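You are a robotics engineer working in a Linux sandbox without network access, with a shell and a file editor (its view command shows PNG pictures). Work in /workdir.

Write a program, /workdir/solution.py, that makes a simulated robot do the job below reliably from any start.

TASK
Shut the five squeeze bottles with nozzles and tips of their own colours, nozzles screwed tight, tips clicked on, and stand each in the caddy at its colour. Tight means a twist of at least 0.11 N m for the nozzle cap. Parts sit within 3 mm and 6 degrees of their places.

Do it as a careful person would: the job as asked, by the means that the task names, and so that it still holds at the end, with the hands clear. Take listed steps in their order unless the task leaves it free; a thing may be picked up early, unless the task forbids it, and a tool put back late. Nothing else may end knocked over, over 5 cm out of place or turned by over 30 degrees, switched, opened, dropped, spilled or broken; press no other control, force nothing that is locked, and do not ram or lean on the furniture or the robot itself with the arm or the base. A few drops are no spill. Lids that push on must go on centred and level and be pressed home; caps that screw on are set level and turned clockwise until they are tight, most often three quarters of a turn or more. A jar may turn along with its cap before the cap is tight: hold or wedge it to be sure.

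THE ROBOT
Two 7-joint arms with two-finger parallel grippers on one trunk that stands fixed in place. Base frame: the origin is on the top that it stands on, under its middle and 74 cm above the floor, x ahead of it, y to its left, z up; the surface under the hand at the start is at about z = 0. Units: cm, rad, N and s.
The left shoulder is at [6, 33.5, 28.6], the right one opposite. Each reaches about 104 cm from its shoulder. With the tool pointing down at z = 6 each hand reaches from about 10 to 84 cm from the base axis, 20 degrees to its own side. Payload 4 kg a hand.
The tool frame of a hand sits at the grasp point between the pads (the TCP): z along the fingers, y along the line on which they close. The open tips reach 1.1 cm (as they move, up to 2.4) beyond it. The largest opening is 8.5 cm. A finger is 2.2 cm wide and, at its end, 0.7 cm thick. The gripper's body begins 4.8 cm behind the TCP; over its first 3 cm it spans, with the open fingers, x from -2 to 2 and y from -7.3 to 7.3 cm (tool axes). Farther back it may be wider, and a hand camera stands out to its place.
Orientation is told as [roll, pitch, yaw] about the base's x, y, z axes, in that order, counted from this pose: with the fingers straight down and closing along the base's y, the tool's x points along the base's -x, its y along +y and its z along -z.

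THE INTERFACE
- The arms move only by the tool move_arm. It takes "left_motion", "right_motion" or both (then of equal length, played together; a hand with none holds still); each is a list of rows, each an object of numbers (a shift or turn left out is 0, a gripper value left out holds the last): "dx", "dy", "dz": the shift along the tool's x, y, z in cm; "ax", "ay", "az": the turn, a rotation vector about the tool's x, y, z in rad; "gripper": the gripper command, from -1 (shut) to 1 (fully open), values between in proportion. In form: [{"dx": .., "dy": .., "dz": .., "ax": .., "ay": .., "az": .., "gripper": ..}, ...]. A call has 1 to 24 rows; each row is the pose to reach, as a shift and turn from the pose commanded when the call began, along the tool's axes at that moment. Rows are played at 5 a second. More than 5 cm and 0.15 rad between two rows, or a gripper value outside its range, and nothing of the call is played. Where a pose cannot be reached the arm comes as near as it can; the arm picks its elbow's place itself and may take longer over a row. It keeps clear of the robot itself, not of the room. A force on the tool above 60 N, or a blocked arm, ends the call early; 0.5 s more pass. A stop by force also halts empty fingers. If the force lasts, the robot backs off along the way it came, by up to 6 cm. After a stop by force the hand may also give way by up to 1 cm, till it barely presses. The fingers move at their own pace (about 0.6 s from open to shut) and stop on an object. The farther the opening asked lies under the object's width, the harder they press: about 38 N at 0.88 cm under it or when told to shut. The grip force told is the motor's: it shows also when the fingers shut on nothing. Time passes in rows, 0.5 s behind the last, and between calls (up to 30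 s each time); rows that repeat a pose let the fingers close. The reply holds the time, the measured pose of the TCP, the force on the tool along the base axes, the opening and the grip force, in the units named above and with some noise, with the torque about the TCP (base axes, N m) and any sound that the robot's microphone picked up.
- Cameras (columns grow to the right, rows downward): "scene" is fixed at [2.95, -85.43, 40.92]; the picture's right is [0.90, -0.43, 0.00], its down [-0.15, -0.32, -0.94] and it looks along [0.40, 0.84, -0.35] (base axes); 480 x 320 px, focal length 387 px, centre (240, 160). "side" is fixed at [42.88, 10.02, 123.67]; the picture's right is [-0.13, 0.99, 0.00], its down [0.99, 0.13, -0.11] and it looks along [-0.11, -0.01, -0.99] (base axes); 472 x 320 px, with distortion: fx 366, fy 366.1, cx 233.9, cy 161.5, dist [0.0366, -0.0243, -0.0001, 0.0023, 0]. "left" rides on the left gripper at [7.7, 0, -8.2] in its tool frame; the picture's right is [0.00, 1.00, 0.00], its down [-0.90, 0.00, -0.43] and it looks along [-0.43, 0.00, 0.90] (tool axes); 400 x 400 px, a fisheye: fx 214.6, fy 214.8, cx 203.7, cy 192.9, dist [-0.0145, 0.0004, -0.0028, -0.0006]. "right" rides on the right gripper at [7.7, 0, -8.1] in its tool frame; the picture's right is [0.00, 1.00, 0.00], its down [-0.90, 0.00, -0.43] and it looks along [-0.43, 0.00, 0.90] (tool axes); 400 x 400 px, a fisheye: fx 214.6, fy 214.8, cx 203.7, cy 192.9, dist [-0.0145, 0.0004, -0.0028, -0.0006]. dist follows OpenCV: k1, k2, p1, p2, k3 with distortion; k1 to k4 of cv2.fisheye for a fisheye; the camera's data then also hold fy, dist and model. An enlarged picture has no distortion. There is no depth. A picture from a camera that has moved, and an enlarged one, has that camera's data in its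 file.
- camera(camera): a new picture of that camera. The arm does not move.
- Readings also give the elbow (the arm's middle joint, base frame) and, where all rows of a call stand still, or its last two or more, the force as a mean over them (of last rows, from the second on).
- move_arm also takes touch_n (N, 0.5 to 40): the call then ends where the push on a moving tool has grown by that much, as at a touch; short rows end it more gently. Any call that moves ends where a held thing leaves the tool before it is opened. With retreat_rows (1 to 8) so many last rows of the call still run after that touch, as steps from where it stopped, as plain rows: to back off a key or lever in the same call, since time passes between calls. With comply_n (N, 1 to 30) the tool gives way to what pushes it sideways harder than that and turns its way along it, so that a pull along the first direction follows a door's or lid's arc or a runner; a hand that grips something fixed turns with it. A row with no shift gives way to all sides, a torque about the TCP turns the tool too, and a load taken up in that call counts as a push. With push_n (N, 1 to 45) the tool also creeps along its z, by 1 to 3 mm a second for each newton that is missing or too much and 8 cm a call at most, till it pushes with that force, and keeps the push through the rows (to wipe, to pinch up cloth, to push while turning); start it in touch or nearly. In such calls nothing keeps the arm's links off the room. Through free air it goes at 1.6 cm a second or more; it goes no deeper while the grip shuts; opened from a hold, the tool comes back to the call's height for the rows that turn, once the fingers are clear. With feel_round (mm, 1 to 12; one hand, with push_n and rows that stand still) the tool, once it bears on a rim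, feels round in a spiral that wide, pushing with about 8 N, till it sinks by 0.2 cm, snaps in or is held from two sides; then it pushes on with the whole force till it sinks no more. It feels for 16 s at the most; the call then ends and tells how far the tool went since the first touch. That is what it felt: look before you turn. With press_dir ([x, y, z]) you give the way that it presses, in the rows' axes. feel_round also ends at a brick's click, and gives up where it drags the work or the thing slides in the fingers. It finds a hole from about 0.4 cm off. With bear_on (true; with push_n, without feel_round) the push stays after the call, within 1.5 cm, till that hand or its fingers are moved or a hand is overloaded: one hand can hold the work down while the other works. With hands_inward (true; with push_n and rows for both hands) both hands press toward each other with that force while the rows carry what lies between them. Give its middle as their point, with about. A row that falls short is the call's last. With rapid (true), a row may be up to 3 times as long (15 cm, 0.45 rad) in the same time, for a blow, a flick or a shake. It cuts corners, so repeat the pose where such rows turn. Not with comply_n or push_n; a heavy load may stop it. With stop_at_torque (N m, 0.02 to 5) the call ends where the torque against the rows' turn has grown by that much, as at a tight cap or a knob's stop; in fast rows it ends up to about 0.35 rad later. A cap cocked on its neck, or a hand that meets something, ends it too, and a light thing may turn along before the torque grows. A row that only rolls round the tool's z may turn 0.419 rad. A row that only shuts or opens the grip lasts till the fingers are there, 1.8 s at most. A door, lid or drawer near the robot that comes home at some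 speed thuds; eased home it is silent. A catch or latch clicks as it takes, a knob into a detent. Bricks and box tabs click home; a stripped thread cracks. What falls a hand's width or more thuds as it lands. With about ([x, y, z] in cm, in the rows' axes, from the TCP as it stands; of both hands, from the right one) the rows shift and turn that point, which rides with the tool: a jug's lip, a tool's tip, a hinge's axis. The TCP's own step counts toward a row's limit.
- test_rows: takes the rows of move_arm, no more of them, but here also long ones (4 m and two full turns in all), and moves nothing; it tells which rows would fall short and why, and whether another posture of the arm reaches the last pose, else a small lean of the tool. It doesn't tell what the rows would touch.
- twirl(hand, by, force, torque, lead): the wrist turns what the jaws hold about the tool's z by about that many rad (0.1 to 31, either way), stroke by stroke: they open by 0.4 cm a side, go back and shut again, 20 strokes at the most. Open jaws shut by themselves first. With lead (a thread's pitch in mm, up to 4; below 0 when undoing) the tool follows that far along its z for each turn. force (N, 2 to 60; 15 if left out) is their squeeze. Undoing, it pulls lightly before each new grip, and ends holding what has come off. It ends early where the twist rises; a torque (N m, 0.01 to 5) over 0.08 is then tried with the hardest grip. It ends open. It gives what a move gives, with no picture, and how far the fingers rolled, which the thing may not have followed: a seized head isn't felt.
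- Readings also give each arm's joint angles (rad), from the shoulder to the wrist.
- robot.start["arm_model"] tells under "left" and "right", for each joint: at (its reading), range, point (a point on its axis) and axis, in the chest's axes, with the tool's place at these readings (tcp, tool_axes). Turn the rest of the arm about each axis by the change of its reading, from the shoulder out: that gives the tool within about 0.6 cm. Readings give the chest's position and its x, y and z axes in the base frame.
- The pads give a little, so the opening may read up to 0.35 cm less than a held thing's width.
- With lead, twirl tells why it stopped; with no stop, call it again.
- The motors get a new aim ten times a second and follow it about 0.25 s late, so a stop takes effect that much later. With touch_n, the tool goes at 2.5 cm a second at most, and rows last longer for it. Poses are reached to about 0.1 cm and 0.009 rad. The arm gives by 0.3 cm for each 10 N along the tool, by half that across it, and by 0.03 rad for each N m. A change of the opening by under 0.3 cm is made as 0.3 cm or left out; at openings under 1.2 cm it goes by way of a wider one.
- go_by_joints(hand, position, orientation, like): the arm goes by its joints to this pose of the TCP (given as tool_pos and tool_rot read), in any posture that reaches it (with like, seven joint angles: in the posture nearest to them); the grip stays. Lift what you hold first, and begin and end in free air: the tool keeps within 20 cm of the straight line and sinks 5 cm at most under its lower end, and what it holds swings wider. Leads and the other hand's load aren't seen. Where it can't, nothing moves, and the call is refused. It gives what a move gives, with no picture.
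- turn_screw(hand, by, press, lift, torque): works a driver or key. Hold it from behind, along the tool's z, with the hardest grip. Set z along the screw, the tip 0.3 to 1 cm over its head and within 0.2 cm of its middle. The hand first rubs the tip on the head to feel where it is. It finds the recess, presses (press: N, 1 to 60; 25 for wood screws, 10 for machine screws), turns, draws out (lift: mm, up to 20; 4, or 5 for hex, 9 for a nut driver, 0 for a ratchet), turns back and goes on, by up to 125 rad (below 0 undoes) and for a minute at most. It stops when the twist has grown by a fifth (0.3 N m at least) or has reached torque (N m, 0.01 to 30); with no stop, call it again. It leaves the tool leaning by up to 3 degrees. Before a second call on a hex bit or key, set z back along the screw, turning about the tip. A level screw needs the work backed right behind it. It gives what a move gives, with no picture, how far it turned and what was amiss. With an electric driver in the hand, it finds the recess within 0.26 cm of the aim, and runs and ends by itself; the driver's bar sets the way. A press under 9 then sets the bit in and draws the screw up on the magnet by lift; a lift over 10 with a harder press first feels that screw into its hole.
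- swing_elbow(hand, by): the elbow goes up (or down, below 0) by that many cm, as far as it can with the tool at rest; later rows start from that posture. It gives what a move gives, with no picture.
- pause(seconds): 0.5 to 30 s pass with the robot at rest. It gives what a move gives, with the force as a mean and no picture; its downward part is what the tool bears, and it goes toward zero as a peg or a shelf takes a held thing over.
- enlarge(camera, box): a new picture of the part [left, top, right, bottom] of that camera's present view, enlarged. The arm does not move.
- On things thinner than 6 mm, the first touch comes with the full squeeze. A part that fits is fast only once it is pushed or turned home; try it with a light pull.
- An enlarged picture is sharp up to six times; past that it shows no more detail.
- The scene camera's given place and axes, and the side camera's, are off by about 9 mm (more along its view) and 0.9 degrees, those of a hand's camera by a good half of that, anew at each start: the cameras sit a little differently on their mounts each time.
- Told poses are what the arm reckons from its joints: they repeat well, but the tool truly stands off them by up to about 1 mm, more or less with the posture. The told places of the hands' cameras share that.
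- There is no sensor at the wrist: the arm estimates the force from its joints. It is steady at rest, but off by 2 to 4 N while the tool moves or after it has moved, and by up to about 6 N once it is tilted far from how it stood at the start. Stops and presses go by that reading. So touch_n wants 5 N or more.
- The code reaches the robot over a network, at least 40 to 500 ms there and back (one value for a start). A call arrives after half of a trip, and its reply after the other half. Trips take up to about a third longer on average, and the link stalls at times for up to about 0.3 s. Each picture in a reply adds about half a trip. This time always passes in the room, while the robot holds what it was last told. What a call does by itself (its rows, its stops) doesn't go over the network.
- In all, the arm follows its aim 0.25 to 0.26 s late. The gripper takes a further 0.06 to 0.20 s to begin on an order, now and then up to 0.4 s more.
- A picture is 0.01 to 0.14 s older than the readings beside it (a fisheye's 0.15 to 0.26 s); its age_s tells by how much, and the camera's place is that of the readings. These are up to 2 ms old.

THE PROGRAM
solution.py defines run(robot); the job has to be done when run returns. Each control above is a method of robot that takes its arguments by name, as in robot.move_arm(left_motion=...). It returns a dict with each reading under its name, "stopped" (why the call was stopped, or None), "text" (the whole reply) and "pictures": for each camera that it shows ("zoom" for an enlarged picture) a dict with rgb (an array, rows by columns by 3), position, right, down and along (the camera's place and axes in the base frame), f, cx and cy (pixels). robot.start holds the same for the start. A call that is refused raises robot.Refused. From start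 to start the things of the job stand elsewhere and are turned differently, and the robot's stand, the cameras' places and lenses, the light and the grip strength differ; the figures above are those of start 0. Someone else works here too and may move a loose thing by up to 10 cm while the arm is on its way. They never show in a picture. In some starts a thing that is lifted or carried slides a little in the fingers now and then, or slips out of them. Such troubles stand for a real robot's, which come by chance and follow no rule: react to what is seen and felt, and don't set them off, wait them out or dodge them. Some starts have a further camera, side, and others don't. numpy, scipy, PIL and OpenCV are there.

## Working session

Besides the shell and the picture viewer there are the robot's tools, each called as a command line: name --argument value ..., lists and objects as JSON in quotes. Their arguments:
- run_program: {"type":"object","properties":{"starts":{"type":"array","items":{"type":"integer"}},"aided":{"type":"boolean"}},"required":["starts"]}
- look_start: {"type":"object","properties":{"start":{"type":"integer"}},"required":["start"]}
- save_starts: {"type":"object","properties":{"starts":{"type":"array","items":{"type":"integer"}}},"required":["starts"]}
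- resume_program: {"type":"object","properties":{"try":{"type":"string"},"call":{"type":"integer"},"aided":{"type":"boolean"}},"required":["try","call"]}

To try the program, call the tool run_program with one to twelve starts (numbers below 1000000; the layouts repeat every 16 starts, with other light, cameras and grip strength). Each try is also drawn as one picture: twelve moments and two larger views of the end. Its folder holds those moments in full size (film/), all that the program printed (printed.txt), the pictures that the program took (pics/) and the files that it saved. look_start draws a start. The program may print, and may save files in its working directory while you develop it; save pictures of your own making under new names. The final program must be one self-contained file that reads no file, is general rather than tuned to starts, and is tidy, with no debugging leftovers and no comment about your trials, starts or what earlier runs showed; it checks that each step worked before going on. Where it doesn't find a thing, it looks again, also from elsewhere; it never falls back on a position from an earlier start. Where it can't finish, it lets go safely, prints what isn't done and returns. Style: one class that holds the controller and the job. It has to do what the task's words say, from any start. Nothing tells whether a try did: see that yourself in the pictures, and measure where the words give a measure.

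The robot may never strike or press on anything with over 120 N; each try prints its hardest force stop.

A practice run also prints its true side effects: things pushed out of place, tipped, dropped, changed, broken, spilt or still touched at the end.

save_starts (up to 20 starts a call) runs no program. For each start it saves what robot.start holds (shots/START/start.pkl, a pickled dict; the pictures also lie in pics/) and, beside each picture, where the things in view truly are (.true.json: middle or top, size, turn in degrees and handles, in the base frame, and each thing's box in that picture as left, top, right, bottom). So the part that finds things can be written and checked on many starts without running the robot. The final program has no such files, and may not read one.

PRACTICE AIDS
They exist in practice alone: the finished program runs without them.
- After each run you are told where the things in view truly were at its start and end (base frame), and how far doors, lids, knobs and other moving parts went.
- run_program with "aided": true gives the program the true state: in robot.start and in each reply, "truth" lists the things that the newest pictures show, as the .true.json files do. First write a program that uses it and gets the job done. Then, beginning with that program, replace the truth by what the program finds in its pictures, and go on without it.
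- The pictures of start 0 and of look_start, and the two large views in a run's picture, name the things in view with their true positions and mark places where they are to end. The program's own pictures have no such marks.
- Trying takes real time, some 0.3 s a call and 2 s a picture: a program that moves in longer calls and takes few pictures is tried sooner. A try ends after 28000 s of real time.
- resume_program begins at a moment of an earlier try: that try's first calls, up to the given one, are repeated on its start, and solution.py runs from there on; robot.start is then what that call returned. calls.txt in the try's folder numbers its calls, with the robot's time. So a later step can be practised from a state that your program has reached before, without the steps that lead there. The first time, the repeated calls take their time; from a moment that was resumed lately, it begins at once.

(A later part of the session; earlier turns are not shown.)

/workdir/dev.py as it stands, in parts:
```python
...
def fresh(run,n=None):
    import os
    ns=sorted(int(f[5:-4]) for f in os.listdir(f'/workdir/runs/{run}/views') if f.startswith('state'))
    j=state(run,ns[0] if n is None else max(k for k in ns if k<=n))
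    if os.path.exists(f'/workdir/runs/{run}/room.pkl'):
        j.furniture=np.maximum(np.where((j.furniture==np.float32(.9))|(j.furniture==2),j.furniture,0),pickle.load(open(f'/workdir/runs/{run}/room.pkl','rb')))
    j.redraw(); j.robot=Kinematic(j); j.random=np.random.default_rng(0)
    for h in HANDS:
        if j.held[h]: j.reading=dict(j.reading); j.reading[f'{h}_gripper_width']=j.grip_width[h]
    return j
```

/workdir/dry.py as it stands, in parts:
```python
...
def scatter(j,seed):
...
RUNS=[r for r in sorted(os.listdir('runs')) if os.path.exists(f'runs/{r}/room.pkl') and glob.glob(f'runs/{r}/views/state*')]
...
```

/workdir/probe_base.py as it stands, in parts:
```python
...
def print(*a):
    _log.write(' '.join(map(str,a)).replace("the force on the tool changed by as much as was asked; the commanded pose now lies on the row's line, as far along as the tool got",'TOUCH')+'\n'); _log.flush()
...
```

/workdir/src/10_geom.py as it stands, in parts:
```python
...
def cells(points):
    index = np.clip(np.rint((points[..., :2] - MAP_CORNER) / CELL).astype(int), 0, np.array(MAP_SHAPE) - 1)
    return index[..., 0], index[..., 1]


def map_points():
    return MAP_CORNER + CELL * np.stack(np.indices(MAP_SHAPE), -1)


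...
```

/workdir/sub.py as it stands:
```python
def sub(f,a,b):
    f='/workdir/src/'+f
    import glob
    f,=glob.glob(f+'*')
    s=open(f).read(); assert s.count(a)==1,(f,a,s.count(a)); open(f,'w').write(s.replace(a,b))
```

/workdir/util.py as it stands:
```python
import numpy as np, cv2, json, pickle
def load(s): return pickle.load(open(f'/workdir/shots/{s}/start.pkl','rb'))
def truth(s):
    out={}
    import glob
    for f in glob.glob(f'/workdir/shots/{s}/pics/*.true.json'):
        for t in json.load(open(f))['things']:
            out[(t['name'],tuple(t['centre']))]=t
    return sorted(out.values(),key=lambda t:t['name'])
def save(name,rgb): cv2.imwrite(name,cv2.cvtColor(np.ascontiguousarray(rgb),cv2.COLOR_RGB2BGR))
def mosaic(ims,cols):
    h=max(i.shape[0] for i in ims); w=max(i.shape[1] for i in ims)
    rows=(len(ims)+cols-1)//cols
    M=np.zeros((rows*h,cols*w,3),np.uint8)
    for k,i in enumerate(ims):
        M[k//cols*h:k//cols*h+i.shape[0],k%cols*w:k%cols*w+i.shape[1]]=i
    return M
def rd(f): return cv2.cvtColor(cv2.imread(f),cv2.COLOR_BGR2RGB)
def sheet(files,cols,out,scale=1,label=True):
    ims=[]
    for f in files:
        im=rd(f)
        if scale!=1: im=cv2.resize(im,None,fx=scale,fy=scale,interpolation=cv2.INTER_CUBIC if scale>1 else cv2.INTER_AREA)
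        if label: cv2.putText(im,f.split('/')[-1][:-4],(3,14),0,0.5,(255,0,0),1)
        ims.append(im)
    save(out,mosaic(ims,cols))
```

```bash
cd /workdir; python - <<'E'
from sub import sub
sub('10',"    return np.float32(height * (np.linalg.norm(map_points() - centre[:2], axis=-1) < radius))","    return np.float32(np.where(np.linalg.norm(map_points() - centre[:2], axis=-1) < radius, height, -10))")
E
export OMP_NUM_THREADS=1 OPENBLAS_NUM_THREADS=1; (timeout 570 python dry.py 5 7 s17 s{2..12} > o1 2>&1 &  timeout 570 python dry.py s13 s{25..38} > o2 2>&1; wait); cat o1 o2 | sed "s/'//g; s/_start/_/; s/direct: [0-9]*, //; s/R://g" | cut -c1-320
```

```text
028_5 None cpu 203 gap 2.4 {park: 22, via: 3} t-teal n-orange n-orange n-orange n-orange n-orange n-orange n-orange n-orange n-orange n-orange n-orange | pink: the pink tip cannot be grasped x3; not done: pink
028_7 None cpu 31 gap 2.2 {park: 25, via: 4} t-teal t-orange b-yellow t-teal t-orange t-teal t-orange | teal: the teal tip cannot be grasped x3; orange: the orange tip cannot be grasped x3; not done: teal, orange
028_5 17 cpu 39 gap 2.2 {park: 26, via: 4} t-pink n-purple b-orange n-orange t-orange b-teal t-teal b-yellow n-yellow n-purple t-teal t-pink | pink: the pink tip cannot be grasped x3; purple: the purple nozzle cannot be grasped x3; orange: the orange tip cannot be grasped x3; teal: the teal tip cannot be grasped x3; ye
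028_13 2 cpu 46 gap 2.4 {park: 31, via: 5} b-purple t-purple b-teal n-teal t-teal b-pink t-pink b-yellow t-yellow b-orange t-orange t-pink | purple: the purple tip cannot be grasped x3; teal: the teal tip cannot be grasped x3; pink: the pink tip cannot be grasped x3; yellow: the yellow tip cannot be grasped x3; orange:
029_9 13 cpu 41 gap 2.4 {park: 32, via: 7} t-purple b-orange t-orange b-teal n-teal b-yellow n-yellow b-pink t-pink t-purple n-teal t-orange | purple: the purple tip cannot be grasped x3; orange: the orange tip cannot be grasped x3; teal: the teal nozzle cannot be grasped x3; pink: the pink tip cannot be grasped x3; no
029_4 25 cpu 38 gap 2.5 {park: 31, via: 3} t-orange b-teal t-teal b-pink t-pink b-yellow n-yellow t-orange t-teal n-yellow t-pink t-orange | orange: the orange tip cannot be grasped x3; teal: the teal tip cannot be grasped x3; pink: the pink tip cannot be grasped x3; yellow: the yellow nozzle cannot be grasped x3; not 
029_6 26 cpu 38 gap 2.3 {park: 29, via: 3} b-pink b-purple t-purple b-teal t-teal b-orange t-purple t-teal t-purple t-teal | purple: the purple tip cannot be grasped x3; teal: the teal tip cannot be grasped x3; not done: purple, teal
029_9 27 cpu 40 gap 2.3 {park: 27, via: 4} n-teal b-purple n-purple b-yellow t-yellow b-pink n-pink t-pink n-teal t-pink t-yellow n-teal | teal: the teal nozzle cannot be grasped x3; yellow: the yellow tip cannot be grasped x3; pink: the pink tip cannot be grasped x3; not done: teal, pink, yellow
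023_1 28 cpu 28 gap 2.1 {park: 20, via: 2} b-purple n-orange b-yellow | OK
028_10 29 cpu 40 gap 2.4 {park: 27, via: 3} n-pink b-orange b-teal t-teal b-purple t-purple t-teal t-pink t-purple t-teal t-purple t-pink | pink: the pink nozzle cannot be grasped; teal: the teal tip cannot be grasped x3; purple: the purple tip cannot be grasped x3; pink: the pink tip cannot be grasped x2; not done: te
028_13 30 cpu 304 gap 2.4 {park: 33, via: 5} b-teal b-teal b-teal b-teal b-teal b-teal b-teal b-teal b-teal b-teal b-teal b-teal | orange: the orange tip cannot be grasped x3; yellow: the yellow tip cannot be grasped x3; pink: the pink tip cannot be grasped x3; teal: the teal tip cannot be grasped x2; not done: pink, t
```

```bash
cd /workdir; sed -i 's/    j.redraw(); j.robot=Kinematic(j)/    j.stand=job_of(run).stand; j.redraw(); j.robot=Kinematic(j)/' dev.py
export OMP_NUM_THREADS=1 OPENBLAS_NUM_THREADS=1; (timeout 570 python dry.py 5 7 s17 s{2..12} > o1 2>&1 &  timeout 570 python dry.py s13 s{25..38} > o2 2>&1; wait); cat o1 o2 | sed "s/'//g; s/_start/_/; s/direct: [0-9]*, //; s/R://g" | cut -c1-220
```

```text
028_5 None cpu 30 gap 2.6 {park: 22, via: 3} t-teal n-orange t-orange t-pink | OK
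028_7 None cpu 26 gap 2.2 {park: 17, via: 1} t-teal b-yellow | OK
028_5 17 cpu 34 gap 2.2 {park: 25, via: 3} n-purple t-purple b-orange n-orange b-teal t-teal b-yellow | OK
028_13 2 cpu 33 gap 2.4 {park: 22, via: 1} b-purple t-purple b-teal n-teal t-teal b-pink b-yellow | OK
028_5 3 cpu 35 gap 2.6 {park: 23, via: 8} b-teal t-teal b-yellow b-pink b-purple t-purple | OK
028_7 4 cpu 31 gap 2.2 {park: 22, via: 3} b-purple b-orange t-orange b-teal b-pink | OK
028_8 5 cpu 32 gap 2.4 {park: 22, via: 9} n-yellow b-orange b-pink b-purple n-teal n-teal n-teal | teal: the teal nozzle cannot be grasped x3; not done: teal
029_0 6 cpu 33 gap 2.4 {park: 26, via: 1} b-teal n-teal t-teal b-yellow b-pink n-pink n-orange | OK
029_11 7 cpu 30 gap 2.4 {park: 24, via: 1} n-purple t-purple b-orange b-yellow | OK
029_12 8 cpu 37 gap 2.4 {park: 24, via: 2} n-orange b-purple t-purple b-yellow n-yellow b-teal b-pink n-pink t-pink | OK
029_2 9 cpu 29 gap 2.2 {park: 20, NOWAY: 4} b-teal t-teal b-orange | OK
029_3 10 cpu 34 gap 2.4 {park: 23, via: 3} b-purple n-purple t-purple b-orange n-yellow n-pink | OK
029_4 11 cpu 34 gap 2.1 {park: 18, via: 1} b-purple b-pink t-pink b-yellow n-yellow b-orange b-teal t-teal | OK
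029_6 12 cpu 31 gap 2.4 {park: 24, via: 2} b-teal b-yellow b-pink b-orange t-orange | OK
029_9 13 cpu 40 gap 2.3 {park: 29, via: 5} n-purple t-purple b-orange b-teal n-teal b-yellow n-yellow t-yellow t-yellow t-yellow | yellow: the yellow tip cannot be grasped x3; not done: yellow
029_4 25 cpu 32 gap 2.2 {park: 21, via: 2} t-pink b-purple t-purple b-yellow t-yellow b-orange | OK
029_6 26 cpu 29 gap 2.2 {park: 21, via: 2} b-pink b-purple b-teal b-orange | OK
029_9 27 cpu 28 gap 2.4 {park: 19, via: 5} n-teal b-yellow n-orange n-pink | OK
023_1 28 cpu 27 gap 2.1 {park: 20, via: 2} b-purple n-orange b-yellow | OK
028_10 29 cpu 31 gap 2.4 {park: 23, via: 1} n-pink b-orange b-teal t-teal t-purple | OK
028_13 30 cpu 32 gap 2.4 {park: 22} n-orange t-orange b-yellow t-yellow n-pink t-pink | OK
028_5 31 cpu 27 gap 2.2 {park: 19, via: 4} n-pink t-purple b-yellow n-pink n-pink | pink: the pink nozzle cannot be grasped x3; not done: pink
028_7 32 cpu 31 gap 2.4 {park: 24, via: 4} b-pink b-orange t-orange b-yellow t-yellow | OK
028_8 33 cpu 32 gap 2.4 {park: 21, via: 3} n-purple b-teal b-pink t-pink b-orange t-orange | OK
029_0 34 cpu 29 gap 2.4 {park: 21, via: 1} b-purple b-teal b-pink n-pink | OK
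029_11 35 cpu 33 gap 2.4 {park: 25, via: 2} b-purple b-orange t-orange b-teal n-teal b-pink | OK
029_12 36 cpu 25 gap 2.1 {park: 21} b-purple n-purple | OK
029_2 37 cpu 33 gap 2.4 {park: 24, via: 1} b-pink n-pink b-teal b-orange t-orange t-yellow | OK
029_3 38 cpu 35 gap 2.4 {park: 25, via: 1} n-purple t-purple b-teal t-teal b-pink n-pink b-yellow | OK
```

```bash
cd /workdir; cat > t40.py <<'E'
from dry import *
ims=[]
for seed,key in ((5,('nozzle','teal')),(13,('tip','yellow')),(31,('nozzle','pink'))):
    j=fresh(RUNS[seed%len(RUNS)]); scatter(j,seed); t=j.things[key]; print(seed,key,t.base,t.axis)
    H=np.maximum(j.heights,j.stand); i,k=cells(t.base)
    im=cv2.applyColorMap(np.uint8(np.clip(np.log1p(H[i-70:i+70,k-70:k+70])*70,0,255)),cv2.COLORMAP_TURBO)[...,::-1]
    ims.append(cv2.resize(im,None,fx=2.5,fy=2.5,interpolation=cv2.INTER_NEAREST))
save('v/a.png',mosaic(ims,3))
E
export OMP_NUM_THREADS=1 OPENBLAS_NUM_THREADS=1; python t40.py
```

```text
5 ('nozzle', 'teal') [ 44.21 -21.97   1.93] [-0.2  -0.88 -0.44]
13 ('tip', 'yellow') [32.78 -3.8   0.65] [-0.48  0.88  0.  ]
31 ('nozzle', 'pink') [ 43.99 -33.48   0.  ] [0. 0. 1.]
```

View /workdir/v/a.png

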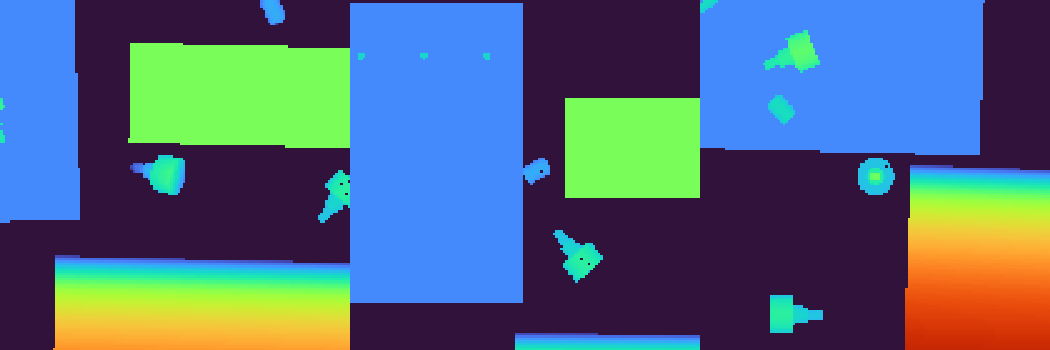

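```bash
cd /workdir; wc -l src/*; cat mk.sh; cat src/50_job.py
```

```text
   139 src/00_head.py
   213 src/10_geom.py
   354 src/20_arm.py
   416 src/30_see.py
   198 src/35_stock.py
   240 src/40_hand.py
   409 src/50_job.py
   111 src/90_debug.py
  2080 total
#!/bin/bash
# usage: mk.sh [extra file]  -> development build
cd /workdir; cat src/[0-9]*.py $1 > solution.py; python -m py_compile solution.py

    # ------------------------------------------------------------------ work on the bottle in the left hand

    def plan_beside_left(self, held, point, up, offsets, opening, wound_back=False):
        """Poses of the right hand that put its load at the point, shifted by each offset, clear of the holding left hand.

        A wrist that is wound back has room for a long clockwise turn.
        """
        holding = self.joints('left') if self.left_is_ready() else self.postures('left', [HOLD_POSE])[0][0]
        options = []
        for spin in np.arange(24) * np.pi / 12:
            pose = self.placing(held, point, up, spin)
            poses = [shifted(pose, offset * up) for offset in offsets]
            joints, costs = self.postures('right', poses)
            if len(joints) and self.hand_room(np.array(poses), opening).min() > 1:
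                camera = unit((carried(pose, LENS[None])[0] - point) * [1, 1, 0])
                options.append((costs[0] + 1.5 * abs(camera @ HOLD_POSE[:3, 2]) ** 2 + 3 * wound_back * max(0, 2.1 - joints[0, 6]), spin, poses))
        theirs = cKDTree(carried(self.forward('left', holding)[0], np.concatenate(hand_points(5.5))))
        for _, _, poses in sorted(options, key=lambda option: option[:2]):
            if theirs.query(carried(np.array(poses), np.concatenate(hand_points(opening))).reshape(-1, 3))[0].min() > .65:
                return poses
        return None

    def left_is_ready(self):
        return np.linalg.norm(self.error_to('left', HOLD_POSE)[0]) < 3

    def present_bottle(self):
        if not self.left_is_ready():
            self.travel('left', [HOLD_POSE], together=True)

    def expected_bottle(self):
        return self.load('left') if self.left_is_ready() else moved(self.held['left'], HOLD_POSE)

    def look_with_both(self, point, radius):
        return [self.close_view(hand, point, radius) for hand in HANDS]

    def fit_to_both(self, things, views, leeways):
        """The things as the right hand is to find them."""
        fitted, share = self.track(things, views, leeways, camera_leeway=.12)
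        if share < .35:
            raise Setback(f'the {things[0].colour} bottle does not look as it should')
        return fitted

    def look_at_work(self):
        """Looks at the bottle in the left hand; gives the part that the right hand holds over it, or else its topmost part.

        The pads keep the bottle's middle in place, but it may turn between them.
        """
        bottle, part = self.load('left'), self.held['right'] and self.load('right')
        mounted, leeways = bottle.mounted, [(.04, .2, .015), (.2, .2, .03)]
        views = self.look_with_both(bottle.base + 11.5 * bottle.axis, 6)
        if part:
            bottle, part = self.fit_to_both([bottle, part], views, leeways)
        else:
            bottle, = self.fit_to_both([bottle], views, [(.04, .2, .04)])
            if mounted:
                bottle, part = self.fit_to_both(taken_apart(bottle), views, leeways)
        bottle.mounted = mounted
        self.take_hold('left', bottle)
        if mounted and not self.held['right']:
            height, aside = off_axis(part.base, bottle)
            found, sought = self.edges(views[0], [part], .15)
            if len(found) < .3 * sought or np.linalg.norm(aside) > .6 or abs(height - mounted[-1][1]) > 1.2:
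                if mounted[-1] in (LOOSE_NOZZLE, LOOSE_TIP):
                    self.part_fell_off(self.held['left'], WORK_FOOT)
                raise Setback(f'the {part.colour} {part.kind} is not on the bottle')
        return part

    def hold_up_lying(self, colour):
        """The left hand picks the bottle up by its waist and holds it upright."""
        def by_waist(hand, held):
            bottle = moved(held, HOLD_POSE)
            return bottle.axis[2] > .995 and np.linalg.norm(bottle.base - WORK_FOOT) < .5

        if self.fetch(['left'], ('bottle', colour), by_waist):
            self.travel('left', [HOLD_POSE])
            self.at_work = True
            self.check_load('left')

    def hold_up_standing(self, colour):
        """The right hand fetches the bottle and hands it to the left one."""
        def handover(hand, held):
            return -.75 > held.axis[2] and self.plan_beside_left(held, WORK_FOOT, UP, (0, 8), 5.6)

        if not self.fetch(['right'], ('bottle', colour), handover):
            return
        poses = self.plan_beside_left(self.held['right'], WORK_FOOT, UP, (0, 8), 5.6)
        if not poses:
            raise Setback('the bottle cannot be handed over')
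        self.travel('right', poses)
        self.travel('left', [backed(HOLD_POSE, 7), HOLD_POSE], together=True)
        self.grip('left', 7)
        for back in (4, 0):
            bottle = self.load('right')
            bottle, = self.fit_to_both([bottle], self.look_with_both(middle(bottle) + bottle.axis, 9), [(.1, .1, .015)])
            self.take_hold('right', bottle)
            if angle_between(bottle.axis, UP) > .05 or np.linalg.norm(bottle.base - WORK_FOOT) > .15:
                self.go('right', self.aligned('right', WORK_FOOT, UP), .1)
            self.go('left', backed(HOLD_POSE, back), .1)
        if not self.close_on('left', 2 * RADIUS['bottle']):
            raise Setback('the left hand did not get the bottle')
        self.take_hold('left', self.load('right'))
        self.held['right'], self.at_work = None, True
        self.grip('right', self.opening('right') + 1.5)
        self.go('right', backed(self.tool('right'), 8))
        self.look_at_work()

    def aligned(self, hand, point, up):
        """The nearest tool pose that has the load's base at the point and its axis along up."""
        load = self.load(hand)
        rotation = turn_between(load.axis, up)
        return pose_of(point - rotation @ load.base, rotation) @ self.tool(hand)

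    def mount(self, state, colour):
        """Sets a nozzle on the bottle's neck, or a tip on the nozzle's spout, and lets go."""
        kind, seat = state
        mouth = LENGTH['bottle'] if kind == 'nozzle' else TIGHT_NOZZLE[1] + LENGTH['nozzle']
        opening = 2 * RADIUS[kind] + 1.4

        def plan(held):
            bottle = self.expected_bottle()
            if held.axis[2] > .15 or abs(held.axis[1]) > .3:
                return None
            return self.plan_beside_left(held, bottle.base + seat * bottle.axis, bottle.axis, (11, mouth - seat + 1.5, 0), opening)

        if not self.fetch(['right'], (kind, colour), lambda hand, held: plan(held)):
            return
        poses = plan(self.held['right'])
        if not poses:
            raise Setback(f'the {kind} cannot be set on with this grasp')
        self.travel('right', poses, together=True)
        self.present_bottle()
        self.go('right', poses[1])
        for _ in range(3):
            self.line_up(mouth)
            bottle, self.snapped = self.load('left'), False
            if self.feel('right', self.aligned('right', bottle.base + (seat - .25) * bottle.axis, bottle.axis), .1) < .62 * (mouth - seat):
                break
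            self.go('right', shifted(self.tool('right'), 1.5 * bottle.axis))
        else:
            raise Setback(f'the {colour} {kind} does not go on')
        self.held['right'] = None
        self.held['left'].mounted.append(CLICKED_TIP if self.snapped and kind == 'tip' else state)
        self.grip('right', opening)
        self.go('right', shifted(self.tool('right'), 6 * bottle.axis))

    def line_up(self, mouth):
        """Brings the part in the right hand just over the mouth at that height on the bottle."""
        for _ in range(4):
            part = self.look_at_work()
            self.take_hold('right', part)
            bottle = self.load('left')
            along, aside = off_axis(part.base, bottle)
            if np.linalg.norm(aside) < .12 and along < mouth + 1 and angle_between(part.axis, bottle.axis) < .06:
                break
            self.go('right', self.aligned('right', bottle.base + (mouth + .55) * bottle.axis, bottle.axis), .06)

    def grasp_top(self, by_nozzle, wound_back=False):
        """The right hand takes hold of the bottle in the left one from above, by its nozzle or by its body."""
        def grasp(bottle, azimuth=0.):
            return self.from_top(thing_of('bottle', bottle.colour, bottle.base, bottle.axis,
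                                          [TIGHT_NOZZLE] if by_nozzle else bottle.mounted), azimuth)

        bottle = self.expected_bottle()
        pose, width = grasp(bottle)
        poses = self.plan_beside_left(moved(bottle, np.linalg.inv(pose)), bottle.base, bottle.axis, (11, 6, 0), width + 1.8, wound_back)
        if not poses:
            raise Setback('the right hand cannot reach the top of the bottle')
        self.travel('right', poses, together=True)
        self.present_bottle()
        self.grip('right', width + 1.8)
        self.go('right', poses[1])
        self.look_at_work()
        pose = grasp(self.load('left'), azimuth_of(self.tool('right')[:3, 0]))[0]
        self.go('right', backed(pose, 5), .08)
        if self.feel('right', pose, .4) > .3 or not self.close_on('right', width):
            raise Setback('the right hand did not get hold of the top of the bottle')

    def turn_nozzle(self, angle, rows, sink=0., **options):
        """Turns the right hand clockwise and follows the thread; tells why it was stopped, if it was."""
        motion = [{'az': turned, 'dz': sink + turned * THREAD_PITCH / (2 * np.pi)} for turned in np.linspace(0, angle, rows).tolist()]
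        return self.call('move_arm', right_motion=motion, **options)['stopped']

    def twist(self):
        """The clockwise twist on the nozzle as both arms reckon it, apart from a constant error."""
        return (self.reading['right_moment'][2] - self.reading['left_moment'][2]) / 2

    def screw_on(self):
        """Turns the nozzle stroke by stroke, until it is felt to be tight and seen to be down the thread.

        The wrist eases off after a stop, so a short last turn draws the nozzle up again.
        """
        for stroke in range(7):
            self.grasp_top(by_nozzle=True, wound_back=True)
            tight = stroke > 3
            if self.turn_nozzle(STROKE, 24, sink=.15, stop_at_torque=TIGHTENING_TORQUE):
                eased = self.twist()
                self.turn_nozzle(.25, 6)
                tight |= self.twist() - eased > .2
            self.grip('right', 2 * RADIUS['nozzle'] + 1.8)
            self.go('right', backed(self.tool('right'), 6))
            if tight:
                self.held['left'].mounted = [TIGHT_NOZZLE]
                nozzle, bottle = self.look_at_work(), self.load('left')
                if off_axis(nozzle.base, bottle)[0] < TIGHT_NOZZLE[1] + .2 and angle_between(nozzle.axis, bottle.axis) < .08:
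                    return self.go('right', backed(self.tool('right'), 7))
                self.held['left'].mounted = [LOOSE_NOZZLE]
        raise Setback('the nozzle is not tight yet')

    def set_aside(self):
        """The right hand takes the bottle from the left one and stands it on the table."""
        self.grasp_top(by_nozzle=TIGHT_NOZZLE in self.held['left'].mounted)
        self.take_hold('right', self.load('left'))
        self.held['left'], self.at_work = None, False
        self.grip('left', 7)
        self.go('left', backed(self.tool('left'), 7))
        self.put_down('right')

    # ------------------------------------------------------------------ work on the table

    def press_tip(self, colour):
        """Presses the tip with the shut fingers, harder step by step, until it clicks."""
        def straight_down(hand, held):
            return held.axis[2] < -.99

        key = 'bottle', colour
        grasp = self.approach(HANDS, key, straight_down) or self.rearrange(HANDS, key, straight_down)
        if not grasp or LOOSE_TIP not in self.things[key].mounted:
            return
        hand, bottle = grasp.hand, self.things[key]
        contact = pose_of(bottle.base + (LOOSE_TIP[1] + LENGTH['tip'] + finger_reach(0)) * UP, grasp.pose[:3, :3])
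        self.go(hand, backed(contact, 2), .08)
        self.grip(hand, 0)
        self.snapped = False
        self.feel(hand, backed(contact, -.7), .12)
        present = self.error_to(hand, contact)[0][2] > -.5
        for force in (14, 22, 30, 38, 45):
            if present and not self.snapped:
                self.call('move_arm', **{f'{hand}_motion': [{}] * 7}, push_n=force)
        self.go(hand, backed(contact, 3))
        if not present:
            self.part_fell_off(bottle, bottle.base)
        if not self.snapped:
            raise Setback(f'the {colour} tip did not click')
        bottle.mounted[-1] = CLICKED_TIP

    def plan_standing(self, hand, held, colour):
        """Poses that take the held bottle from over the caddy down into its hole; None if there are none."""
        floor = self.seat(colour)
        options = []
        for spin in np.arange(24) * np.pi / 12:
            pose = self.placing(held, floor, UP, spin)
            poses = [shifted(pose, rise * UP) for rise in (17, 10, 4, 0)] + [backed(pose, 9)]
            room = [self.hand_room(np.array(poses + [backed(pose, 4)]), opening).min() > 0 for opening in (4.4, 5.2)]
            costs = self.postures(hand, poses)[1]
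            if room[0] and len(costs):
                camera = unit((carried(pose, LENS[None])[0] - floor) * [1, 1, 0]) @ self.caddy.pose[:3, 1]
                options.append((costs[0] + abs(camera + .75) + (not room[1]), spin, poses))
        return min(options, key=lambda option: option[:2])[2] if options else None

    def seat(self, colour):
        return self.hole(self.caddy.pose, self.caddy.slots[colour]) - (CADDY_SIZE[2] - CADDY_FLOOR) * UP

    def in_caddy(self, colour):
        key = 'bottle', colour
        if key in self.lost or key not in self.things:
            return False
        bottle = self.things[key]
        return CLICKED_TIP in bottle.mounted and bottle.axis[2] > .99 and np.linalg.norm(bottle.base - self.seat(colour)) < .8

    def sight_hole(self, hand, colour):
        """Sets the caddy's place right by the rim of this colour's hole; tells whether that hole is there."""
        hole = self.hole(self.caddy.pose, self.caddy.slots[colour])
        view = self.close_view(hand, hole, 7.5)
        origins, rays = self.rays(view, self.project(view, hole + HOLE_RADIUS * CIRCLE))
        bottles = [self.load(hand)] + [thing for key, thing in self.things.items() if key[0] == 'bottle' and key not in self.lost]
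        ring = CIRCLE[np.min([ray_distance(origins, rays, b.base, b.axis, painted_pieces(b)) for b in bottles], 0) > .3]
        if len(ring) < 14:
            return False
        centre = hole
        for span, width in ((1.2, .25), (.2, .08)):
            centres = centre + np.array(list(itertools.product(*[np.linspace(-span, span, 21)] * 2, [0])))
            contrast = self.rim_contrast([view], centres, width, ring)
            centre = centres[np.argmax(contrast)]
        pose = shifted(self.caddy.pose, centre - hole)
        if contrast.max() < .15 or self.coverage(view, colour, self.label(pose, self.caddy.slots[colour])) < .3:
            return False
        self.caddy.pose = pose
        return True

    def stand_in_caddy(self, colour):
        hand = self.fetch(HANDS, ('bottle', colour), lambda hand, held: held.axis[2] < -.6 and self.plan_standing(hand, held, colour))
        if not hand:
            return
        poses = self.plan_standing(hand, self.held[hand], colour)
        if not poses:
            raise Setback('the hole cannot be reached with this grasp')
        self.travel(hand, poses)
        for rise in (11, 4):
            if not self.sight_hole(hand, colour):
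                raise Setback(f'the {colour} hole is not where it was', self.seat(colour))
            self.check_load(hand)
            self.go(hand, self.aligned(hand, self.seat(colour) + rise * UP, UP), .06)
        target = self.aligned(hand, self.seat(colour) - .3 * UP, UP)
        if self.feel(hand, target, .2) > .6:
            self.call('move_arm', **{f'{hand}_motion': [{}] * 6}, push_n=12, feel_round=4, press_dir=(-self.tool(hand)[2, :3]).tolist())
        if self.load(hand).base[2] > CADDY_FLOOR + .4:
            self.go(hand, shifted(self.tool(hand), 8 * UP))
            raise Setback(f'the {colour} bottle does not go into its hole', self.seat(colour))
        self.release(hand, 9)

    # ------------------------------------------------------------------ the job

    def advance(self, colour):
        """Takes the next step for this colour."""
        key = 'bottle', colour
        if self.at_work:
            mounted = self.held['left'].mounted
            if self.giving_up or len(mounted) == 2:
                self.set_aside()
            elif mounted == [LOOSE_NOZZLE]:
                self.screw_on()
            else:
                self.mount(LOOSE_TIP if mounted else LOOSE_NOZZLE, colour)
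        elif key in self.lost:
            self.search(key)
        elif not stands(self.things[key]):
            self.hold_up_lying(colour)
        elif CLICKED_TIP in self.things[key].mounted:
            self.stand_in_caddy(colour)
        elif LOOSE_TIP in self.things[key].mounted:
            self.press_tip(colour)
        else:
            self.hold_up_standing(colour)

    def among_things(self, hand):
        """Whether the fingers are down by the table or by the other hand's load."""
        tcp, other = self.tool(hand)[:3, 3], OTHER[hand]
        return tcp[2] < 19 or bool(self.held[other] and np.linalg.norm(surface(self.load(other), 1.) - tcp, axis=1).min() < 5)

    def recover(self, setback):
        """Backs the empty hands off, takes stock, and puts down all but the bottle that is held for work."""
        for hand in HANDS:
            if not self.held[hand] and self.among_things(hand):
                self.grip(hand, min(self.opening(hand) + 1.2, FULL_OPENING))
                self.move(hand, backed(self.tool(hand), 7))
        if setback.place is not None:
            self.take_stock(setback.place)
        for hand in ('right', 'left'):
            if self.held[hand] and not (hand == 'left' and self.at_work):
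                self.put_down(hand)

    def empty_hands(self):
        """The last resort: lowers each load from where it is until it rests, and lets go."""
        for hand in HANDS:
            with contextlib.suppress(Setback):
                while self.held[hand]:
                    if self.feel(hand, shifted(self.tool(hand), -5 * UP), .25) > .5:
                        self.release(hand, 7)

    def finish(self, colour):
        """Works on one colour until it is done, or too much has gone wrong with it."""
        self.giving_up, setbacks, pending = False, 0, None
        for steps in range(50):
            try:
                if pending:
                    self.recover(pending)
                    pending = None
                if self.in_caddy(colour) or (self.giving_up and not self.at_work):
                    return
                self.advance(colour)
            except Setback as setback:
                print(f'{colour}: {setback}')
                setbacks, pending = setbacks + 1, setback
                self.giving_up |= isinstance(setback, OutOfReach)
            self.giving_up |= setbacks > 7 or steps > 35
            if setbacks > 12:
                break
        self.empty_hands()

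    def run(self):
        try:
            self.first_look()
            for _ in range(3):
                for colour in self.order():
                    self.finish(colour)
                self.take_stock(self.caddy.pose[:3, 3])
                if not self.order():
                    break
                self.update(self.survey())
            for hand in HANDS:
                self.make_way(hand)
        except Setback as setback:
            print(f'stopped: {setback}')
        undone = self.order() if self.caddy else list(COLOURS)
        print('not done: ' + ', '.join(undone) if undone else 'all five bottles are shut and stand in the caddy')

    def order(self):
        """The colours still to do; standing bottles and those near the middle come first, as they are in the way."""
        def priority(colour):
            bottle = self.things.get(('bottle', colour))
            if not bottle or ('bottle', colour) in self.lost:
                return np.inf
            return np.linalg.norm(bottle.base - WORK_FOOT) + 40 * (not stands(bottle))
        return sorted((colour for colour in COLOURS if not self.in_caddy(colour)), key=priority)


def run(robot):
    BottleJob(robot).run()
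```

```bash
cd /workdir; cat src/00_head.py src/10_geom.py
```

```text
"""Shuts five squeeze bottles with their nozzles and tips and stands them in the caddy.

Lengths are in cm and poses are 4 x 4 matrices in the base frame.  A bottle, a nozzle
and a tip are solids of revolution, told by the middle of their lower end (``base``)
and the direction to their upper end (``axis``).
"""
import contextlib
import functools
import itertools
import warnings
from types import SimpleNamespace as Record

import cv2
import numpy as np
from scipy.ndimage import map_coordinates
from scipy.optimize import least_squares
from scipy.spatial import cKDTree
from scipy.spatial.transform import Rotation

HANDS = ('left', 'right')
SIDE = {'left': 1, 'right': -1}
OTHER = {'left': 'right', 'right': 'left'}
UP = np.array([0., 0., 1.])
FINGERS_DOWN = np.diag([-1., 1., -1.])

# The arms
UPPER_ARM, FOREARM, WRIST_TO_TCP = 42.08, 31.44, 30.95
JOINT_SIGNS = {'left': np.array([-1, 1, 1, 1, 1, 1, 1]), 'right': np.array([1, 1, -1, 1, -1, 1, -1])}
SWINGS, BRANCHES = np.tile(np.linspace(-1.35, 1.35, 13), 2), np.repeat([1, -1], 13)
LINK_RADIUS, LINK_MARGIN, PAD_MARGIN, BODY_MARGIN = 4.8, 5.6, .15, .7
FULL_OPENING = 8.5
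LENS = np.array([7.7, 0., -8.2])
LENS_SLANT = np.radians(25.5)


def unit(v):
    return v / np.linalg.norm(v, axis=-1, keepdims=True)


def heading(azimuth):
    return np.array([np.cos(azimuth), np.sin(azimuth), 0.])


def azimuth_of(v):
    return np.arctan2(v[1], v[0])


def turn(rotvec):
    return Rotation.from_rotvec(rotvec).as_matrix()


def turns(axis, angles):
    """Rotation matrices about a coordinate axis, for an array of angles."""
    i, j = (axis + 1) % 3, (axis + 2) % 3
    out = np.zeros(np.shape(angles) + (3, 3))
    out[..., axis, axis] = 1
    out[..., i, i] = out[..., j, j] = np.cos(angles)
    out[..., j, i] = np.sin(angles)
    out[..., i, j] = -np.sin(angles)
    return out


def pose_of(position, axes=np.eye(3)):
    pose = np.eye(4)
    pose[:3, :3], pose[:3, 3] = axes, position
    return pose


def camera_pose(picture):
    return pose_of(picture['position'], np.column_stack([picture['right'], picture['down'], picture['along']]))


def shifted(pose, by):
    return pose_of(pose[:3, 3] + by, pose[:3, :3])


def backed(pose, by):
    return shifted(pose, -by * pose[:3, 2])


def carried(poses, points):
    """Points given in the frame of one pose or of many, in the base frame."""
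    return points @ np.swapaxes(poses[..., :3, :3], -1, -2) + poses[..., None, :3, 3]


def tool_axes(azimuth, tilt=0.):
    """Fingers down with the camera toward the azimuth; a tilt leans the hand to that side."""
    out = heading(azimuth)
    x, z = np.cos(tilt) * out - np.sin(tilt) * UP, -np.sin(tilt) * out - np.cos(tilt) * UP
    return np.column_stack([x, np.cross(z, x), z])


def viewpoint(target, azimuth, slant, distance):
    """The tool pose whose camera looks at the target from that azimuth, slanted from above."""
    axes = tool_axes(azimuth, slant - LENS_SLANT)
    lens = target + distance * (np.sin(slant) * heading(azimuth) + np.cos(slant) * UP)
    return pose_of(lens - axes @ LENS, axes)


def between(corners):
    """Joint angles in small steps along straight legs."""
    return np.concatenate([np.linspace(a, b, 3 + int(np.abs(b - a).max() / .15 + np.abs(b - a)[:6].max() / .1))
                           for a, b in zip(corners, corners[1:])])


def finger_reach(opening):
    """How far the fingers reach past the TCP."""
    return np.interp(opening, [1.3, 2.8, 4.2, 6, 8.5], [2.4, 2.35, 2.2, 1.88, 1.1])


@functools.lru_cache(256)
def hand_points(opening):
    """Points in the tool frame on the two pads, and on the rest of the hand."""
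    def sheet(xs, corners, spacing):
        line = np.concatenate([np.linspace(a, b, 2 + int(np.linalg.norm(np.subtract(b, a)) / spacing))
                               for a, b in zip(corners, corners[1:])])
        return np.array([(x, side * y, z) for x in xs for y, z in line for side in (-1, 1)])

    def block(xs, y, z_low, z_high):
        return sheet(xs, [(0, z_low), (y, z_low), (y, z_high), (0, z_high)], 1.5)

    half, end = opening / 2, finger_reach(opening)
    pads = np.r_[sheet(np.linspace(-1.1, 1.1, 5), [(half, end), (half + .65, end)], .4),
                 sheet((-1.1, 0, 1.1), [(half, end - 3.7), (half, end), (half + .65, end), (half + .65, end - .6),
                                        (half + 1.4, end - .7), (half + 1.4, end - 3.7)], .6)]
    rings = [(radius * np.cos(a), radius * np.sin(a), z) for a in np.arange(16) * np.pi / 8
             for radius, z in ((3.75, -9.5), (3.75, -11), (4.6, -13))]
    body = np.concatenate([
        sheet((-1.9, 0, 1.9), [(half + 1.4, end - 3.7), (half + 3.4, end - 5), (6.3 + .13 * opening, -7.2), (3.75, -10)], 1.3),
        sheet((-2, 0, 2), [(half, end - 4.5), (min(half, 1.5), -4.8), (0, -4.8)], 1.3), rings,
        block((6.7, 8.3, 10), 1.5, -12, -8.2), block((5, 6.6, 8.2), 4.6, -17, -13.6), block((-5.3, -3.8), 2.5, -12.6, -8.2)])
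    return pads, body


def in_hand(points, opening):
    """Whether points in the tool frame lie within the fingers or the gripper's body."""
    x, y, z = np.abs(points[..., 0]), np.abs(points[..., 1]) - opening / 2, points[..., 2] - finger_reach(opening)
    return (((x < 1.2) & (y > 0) & (y < 1.5) & (z < .1) & (z > -4))
            | ((x < 2) & (y < 3.4) & (z < -3.7) & (z > -16) & ((y > 0) | (points[..., 2] < -4.8))))
CIRCLE = np.array([heading(a) for a in np.arange(72) * np.pi / 36])

# Paint colours: lowest hue, highest hue and least saturation; then the same where the picture is burnt out
COLOURS = {'pink': ((-38, 2, .36), (-55, 0, .22)), 'yellow': ((47, 80, .45), (50, 80, .34)),
           'orange': ((7, 26.5, .45), (7, 30, .40)), 'teal': ((160, 200, .36), (160, 200, .22)),
           'purple': ((248, 318, .29), (255, 300, .25))}

# Convex pieces of each kind of thing, as circles (height, radius) about its axis
SHAPES = {'bottle': [[(0, 1.9), (.15, 2.05), (8.3, 2.05), (9.25, 1.15)], [(9.2, 1.15), (9.47, 1.15)]],
          'nozzle': [[(0, 1.36), (.08, 1.4), (1.5, 1.4), (1.62, 1.27)], [(1.6, .68), (2.72, .53)],
                     [(2.7, .29), (3.8, .29), (4, .17)]],
          'tip': [[(0, .58), (.07, .65), (1.68, .65), (1.83, .58), (1.9, .44)]]}
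NECK = [(9.4, .95), (11, .95)]
LENGTH = {'bottle': 11., 'nozzle': 4., 'tip': 1.9}
RADIUS = {'bottle': 2.05, 'nozzle': 1.4, 'tip': .65}
PICTURE_AREA = {'bottle': (9, 70), 'nozzle': (3.3, 13), 'tip': (.9, 4.6)}
TIP_SEAM = 1.22

# What can sit on a bottle, with its height over the bottle's foot
LOOSE_NOZZLE, TIGHT_NOZZLE = ('nozzle', 10.25), ('nozzle', 9.65)
LOOSE_TIP, CLICKED_TIP = ('tip', 12.55), ('tip', 12.45)

# The furniture
CADDY_SIZE = np.array([29.2, 8., 4.2])
CADDY_FLOOR, HOLE_RADIUS, HOLE_PITCH, LABEL_TO_HOLE, HOLE_TO_MIDDLE = 1., 2.17, 5.5, 3.72, 1.1
LEAFLET_SIZE = (42., 19.3, 27.)
SILL_DEPTH, SILL_HEIGHT = 6., 14.5
BOARD_SIZE = np.array([24., 26.])
BOARD_HEIGHT, PEG_HEIGHT, PEG_PITCH = .9, 1.1, 5.05

# Where the left hand holds a bottle in the air for the right one to work on
HOLD_HEIGHT = 4.8
WORK_FOOT = np.array([31., -10., 20.])
HOLD_POSE = backed(pose_of(WORK_FOOT + HOLD_HEIGHT * UP, tool_axes(np.radians(-115), -np.pi / 2)), .5)
THREAD_PITCH, STROKE, TIGHTENING_TORQUE = .3, 4.7, .3

# What the left camera looks at in a survey (x, y), from which azimuth and how slanted; the right one mirrors it
SURVEY = [(54, 12, 180, 28), (59, 36, -175, 30), (40, 58, -150, 6), (14, 52, -85, -14),
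          (22, 54, -115, 14), (18, 18, -50, 14), (28, 18, 170, 14)]


def paint_mask(view, colour):
    masks = vars(view).setdefault('masks', {})
    if not masks:
        smooth = cv2.GaussianBlur(view.rgb.astype(np.float32) / 255, (0, 0), .7)
        hue, saturation, value = cv2.split(cv2.cvtColor(smooth, cv2.COLOR_RGB2HSV))
        for name, limits in COLOURS.items():
            plain, burnt = [((hue - low) % 360 < high - low) & (saturation > least) for low, high, least in limits]
            masks[name] = cv2.morphologyEx(np.uint8(np.where(value > .97, burnt, plain) & (value > .1)),
                                           cv2.MORPH_OPEN, np.ones((3, 3), np.uint8))
    return masks[colour]


def softened(errors):
    """Residuals for a least-squares fit in which outliers weigh little."""
    return np.sign(errors) * np.sqrt(np.log1p(errors ** 2))


def passing(point, origins, rays):
    """How near the rays pass the point."""
    return np.linalg.norm(np.cross(point - origins, rays), axis=-1)


def meet(origin_a, ray_a, origin_b, ray_b):
    """Where two rays come nearest, and by how much they miss each other."""
    normal = np.cross(ray_a, ray_b)
    size = np.maximum(np.linalg.norm(normal, axis=-1, keepdims=True), 1e-6)
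    gap = origin_b - origin_a
    far = np.sum(np.cross(gap, ray_b) * normal, -1, keepdims=True) / size ** 2
    miss = np.sum(gap * normal, -1, keepdims=True) / size
    return origin_a + far * ray_a + miss * normal / size / 2, miss[..., 0]


def ray_distance(origins, rays, base, axis, pieces):
    """By how much each ray passes the outline of a solid of revolution; below zero inside it."""
    cosine = rays @ axis
    sine = np.sqrt(np.maximum(1 - cosine ** 2, 1e-9))
    offset = origins - base
    offset = offset - np.sum(offset * rays, -1, keepdims=True) * rays
    along = offset @ axis / sine
    across = np.sqrt(np.maximum(np.sum(offset ** 2, -1) - along ** 2, 0))
    angle = np.radians(np.r_[-90, -87:-80:4, -76:-10:7, -8, -4, 0, 4, 8, 13:80:7, 83, 87, 90])
    rise, run = np.sin(angle), np.cos(angle)
    place = across[:, None] * run + along[:, None] * rise
    stretch = np.sqrt(run ** 2 + cosine[:, None] ** 2 * rise ** 2)
    climb = sine[:, None] * rise
    return np.min([(place - np.max([h * climb + r * stretch for h, r in piece], 0)).max(1) for piece in pieces], 0)


def frame_about(axis):
    """Axes whose z is the given direction and whose y is level."""
    y = unit(np.cross(UP, axis)) if abs(axis[2]) < .9999 else np.array([0., 1., 0.])
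    x = unit(np.cross(y, axis))
    return np.column_stack([x, np.cross(axis, x), axis])


def thing_of(kind, colour, base, axis, mounted=()):
    """A bottle, nozzle or tip; mounted lists the (kind, height) of what sits on a bottle."""
    return Record(kind=kind, colour=colour, base=np.array(base, float), axis=np.array(axis, float), mounted=list(mounted))


def moved(thing, pose):
    return thing_of(thing.kind, thing.colour, carried(pose, thing.base[None])[0], pose[:3, :3] @ thing.axis, thing.mounted)


def middle(thing):
    return thing.base + thing.axis * {'bottle': 4.6, 'nozzle': 1.25, 'tip': .95}[thing.kind]


def pointed(thing, axis):
    """The thing turned about its middle."""
    return thing_of(thing.kind, thing.colour, middle(thing) - axis * np.linalg.norm(middle(thing) - thing.base), axis, thing.mounted)


def levelled(thing):
    """The thing standing straight or lying flat, if it nearly does."""
    if abs(thing.axis[2]) > .97:
        return pointed(thing, UP * np.sign(thing.axis[2]))
    if abs(thing.axis[2]) < {'bottle': .1, 'nozzle': .15, 'tip': .3}[thing.kind]:
        return pointed(thing, heading(azimuth_of(thing.axis)))
    return thing


def look_alikes(thing):
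    """The ways of lying that are easily taken for each other: end for end, or a nozzle tipped onto its spout."""
    if stands(thing) or thing.kind == 'tip':
        return [thing]
    flat = heading(azimuth_of(thing.axis))
    if thing.kind == 'nozzle':
        return [pointed(thing, axis) for axis in (flat, unit(flat - .49 * UP), -flat)]
    return [thing, pointed(thing, -thing.axis)]


def between_pads(held):
    """A thing in the tool frame as the shut pads settle it: in their middle, and flat against them."""
    flat = pointed(held, unit(held.axis * ([1, 0, 1] if abs(held.axis[1]) < .8 else [0, 1, 0])))
    return moved(flat, pose_of([0, -middle(held)[1], 0]))


def taken_apart(bottle):
    """The bottle without its topmost part, and that part."""
    *rest, (kind, height) = bottle.mounted
    return [thing_of('bottle', bottle.colour, bottle.base, bottle.axis, rest),
            thing_of(kind, bottle.colour, bottle.base + height * bottle.axis, bottle.axis)]


def stands(thing):
    return abs(thing.axis[2]) > .8


def key_of(thing):
    return thing.kind, thing.colour


def painted_pieces(thing):
    return [[(h + height, r) for h, r in piece] for kind, height in [(thing.kind, 0)] + thing.mounted for piece in SHAPES[kind]]


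def surface(thing, spacing):
    """Points that cover the thing's skin."""
    rings = []
    for piece in painted_pieces(thing) + [NECK] * (thing.kind == 'bottle'):
        corners = np.array([(piece[0][0], 0), *piece, (piece[-1][0], 0)])
        for a, b in zip(corners, corners[1:]):
            for height, radius in np.linspace(a, b, 1 + int(np.linalg.norm(b - a) / spacing), endpoint=False):
                angles = np.linspace(0, 2 * np.pi, 4 + int(6.3 * radius / spacing), endpoint=False)
                rings.append(np.c_[radius * np.cos(angles), radius * np.sin(angles), np.full(len(angles), height)])
    return carried(pose_of(thing.base, frame_about(thing.axis)), np.concatenate(rings))


def lowest(thing):
    """The height of the thing's lowest point."""
    return thing.base[2] + min(h * thing.axis[2] - r * np.hypot(*thing.axis[:2]) for piece in painted_pieces(thing) for h, r in piece)


def off_axis(point, thing):
    """Where a point lies along the thing's axis, and its offset from that axis."""
    along = (point - thing.base) @ thing.axis
    return along, point - thing.base - along * thing.axis


def angle_between(a, b):
    return np.arccos(np.clip(a @ b, -1, 1))


def turn_between(a, b):
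    """The least turn that takes one direction into another."""
    return turn(unit(np.cross(a, b) + 1e-12) * angle_between(a, b))


# The height map of the table top
CELL, MAP_CORNER, MAP_SHAPE = .2, np.array([-30., -105.]), (600, 1050)


def cells(points):
    index = np.clip(np.rint((points[..., :2] - MAP_CORNER) / CELL).astype(int), 0, np.array(MAP_SHAPE) - 1)
    return index[..., 0], index[..., 1]


def map_points():
    return MAP_CORNER + CELL * np.stack(np.indices(MAP_SHAPE), -1)


def swollen(heights, margin):
    """A height map grown by a margin, to all sides and upward."""
    sizes = {tuple(1 + 2 * np.ceil(margin / CELL * heading(a)[:2] - .3).astype(int)) for a in (.26, .79, 1.31)}
    return margin + np.max([cv2.dilate(heights, np.ones(size, np.uint8)) for size in sizes], 0)


def pillar(centre, radius, height):
    return np.float32(np.where(np.linalg.norm(map_points() - centre[:2], axis=-1) < radius, height, -10))
```

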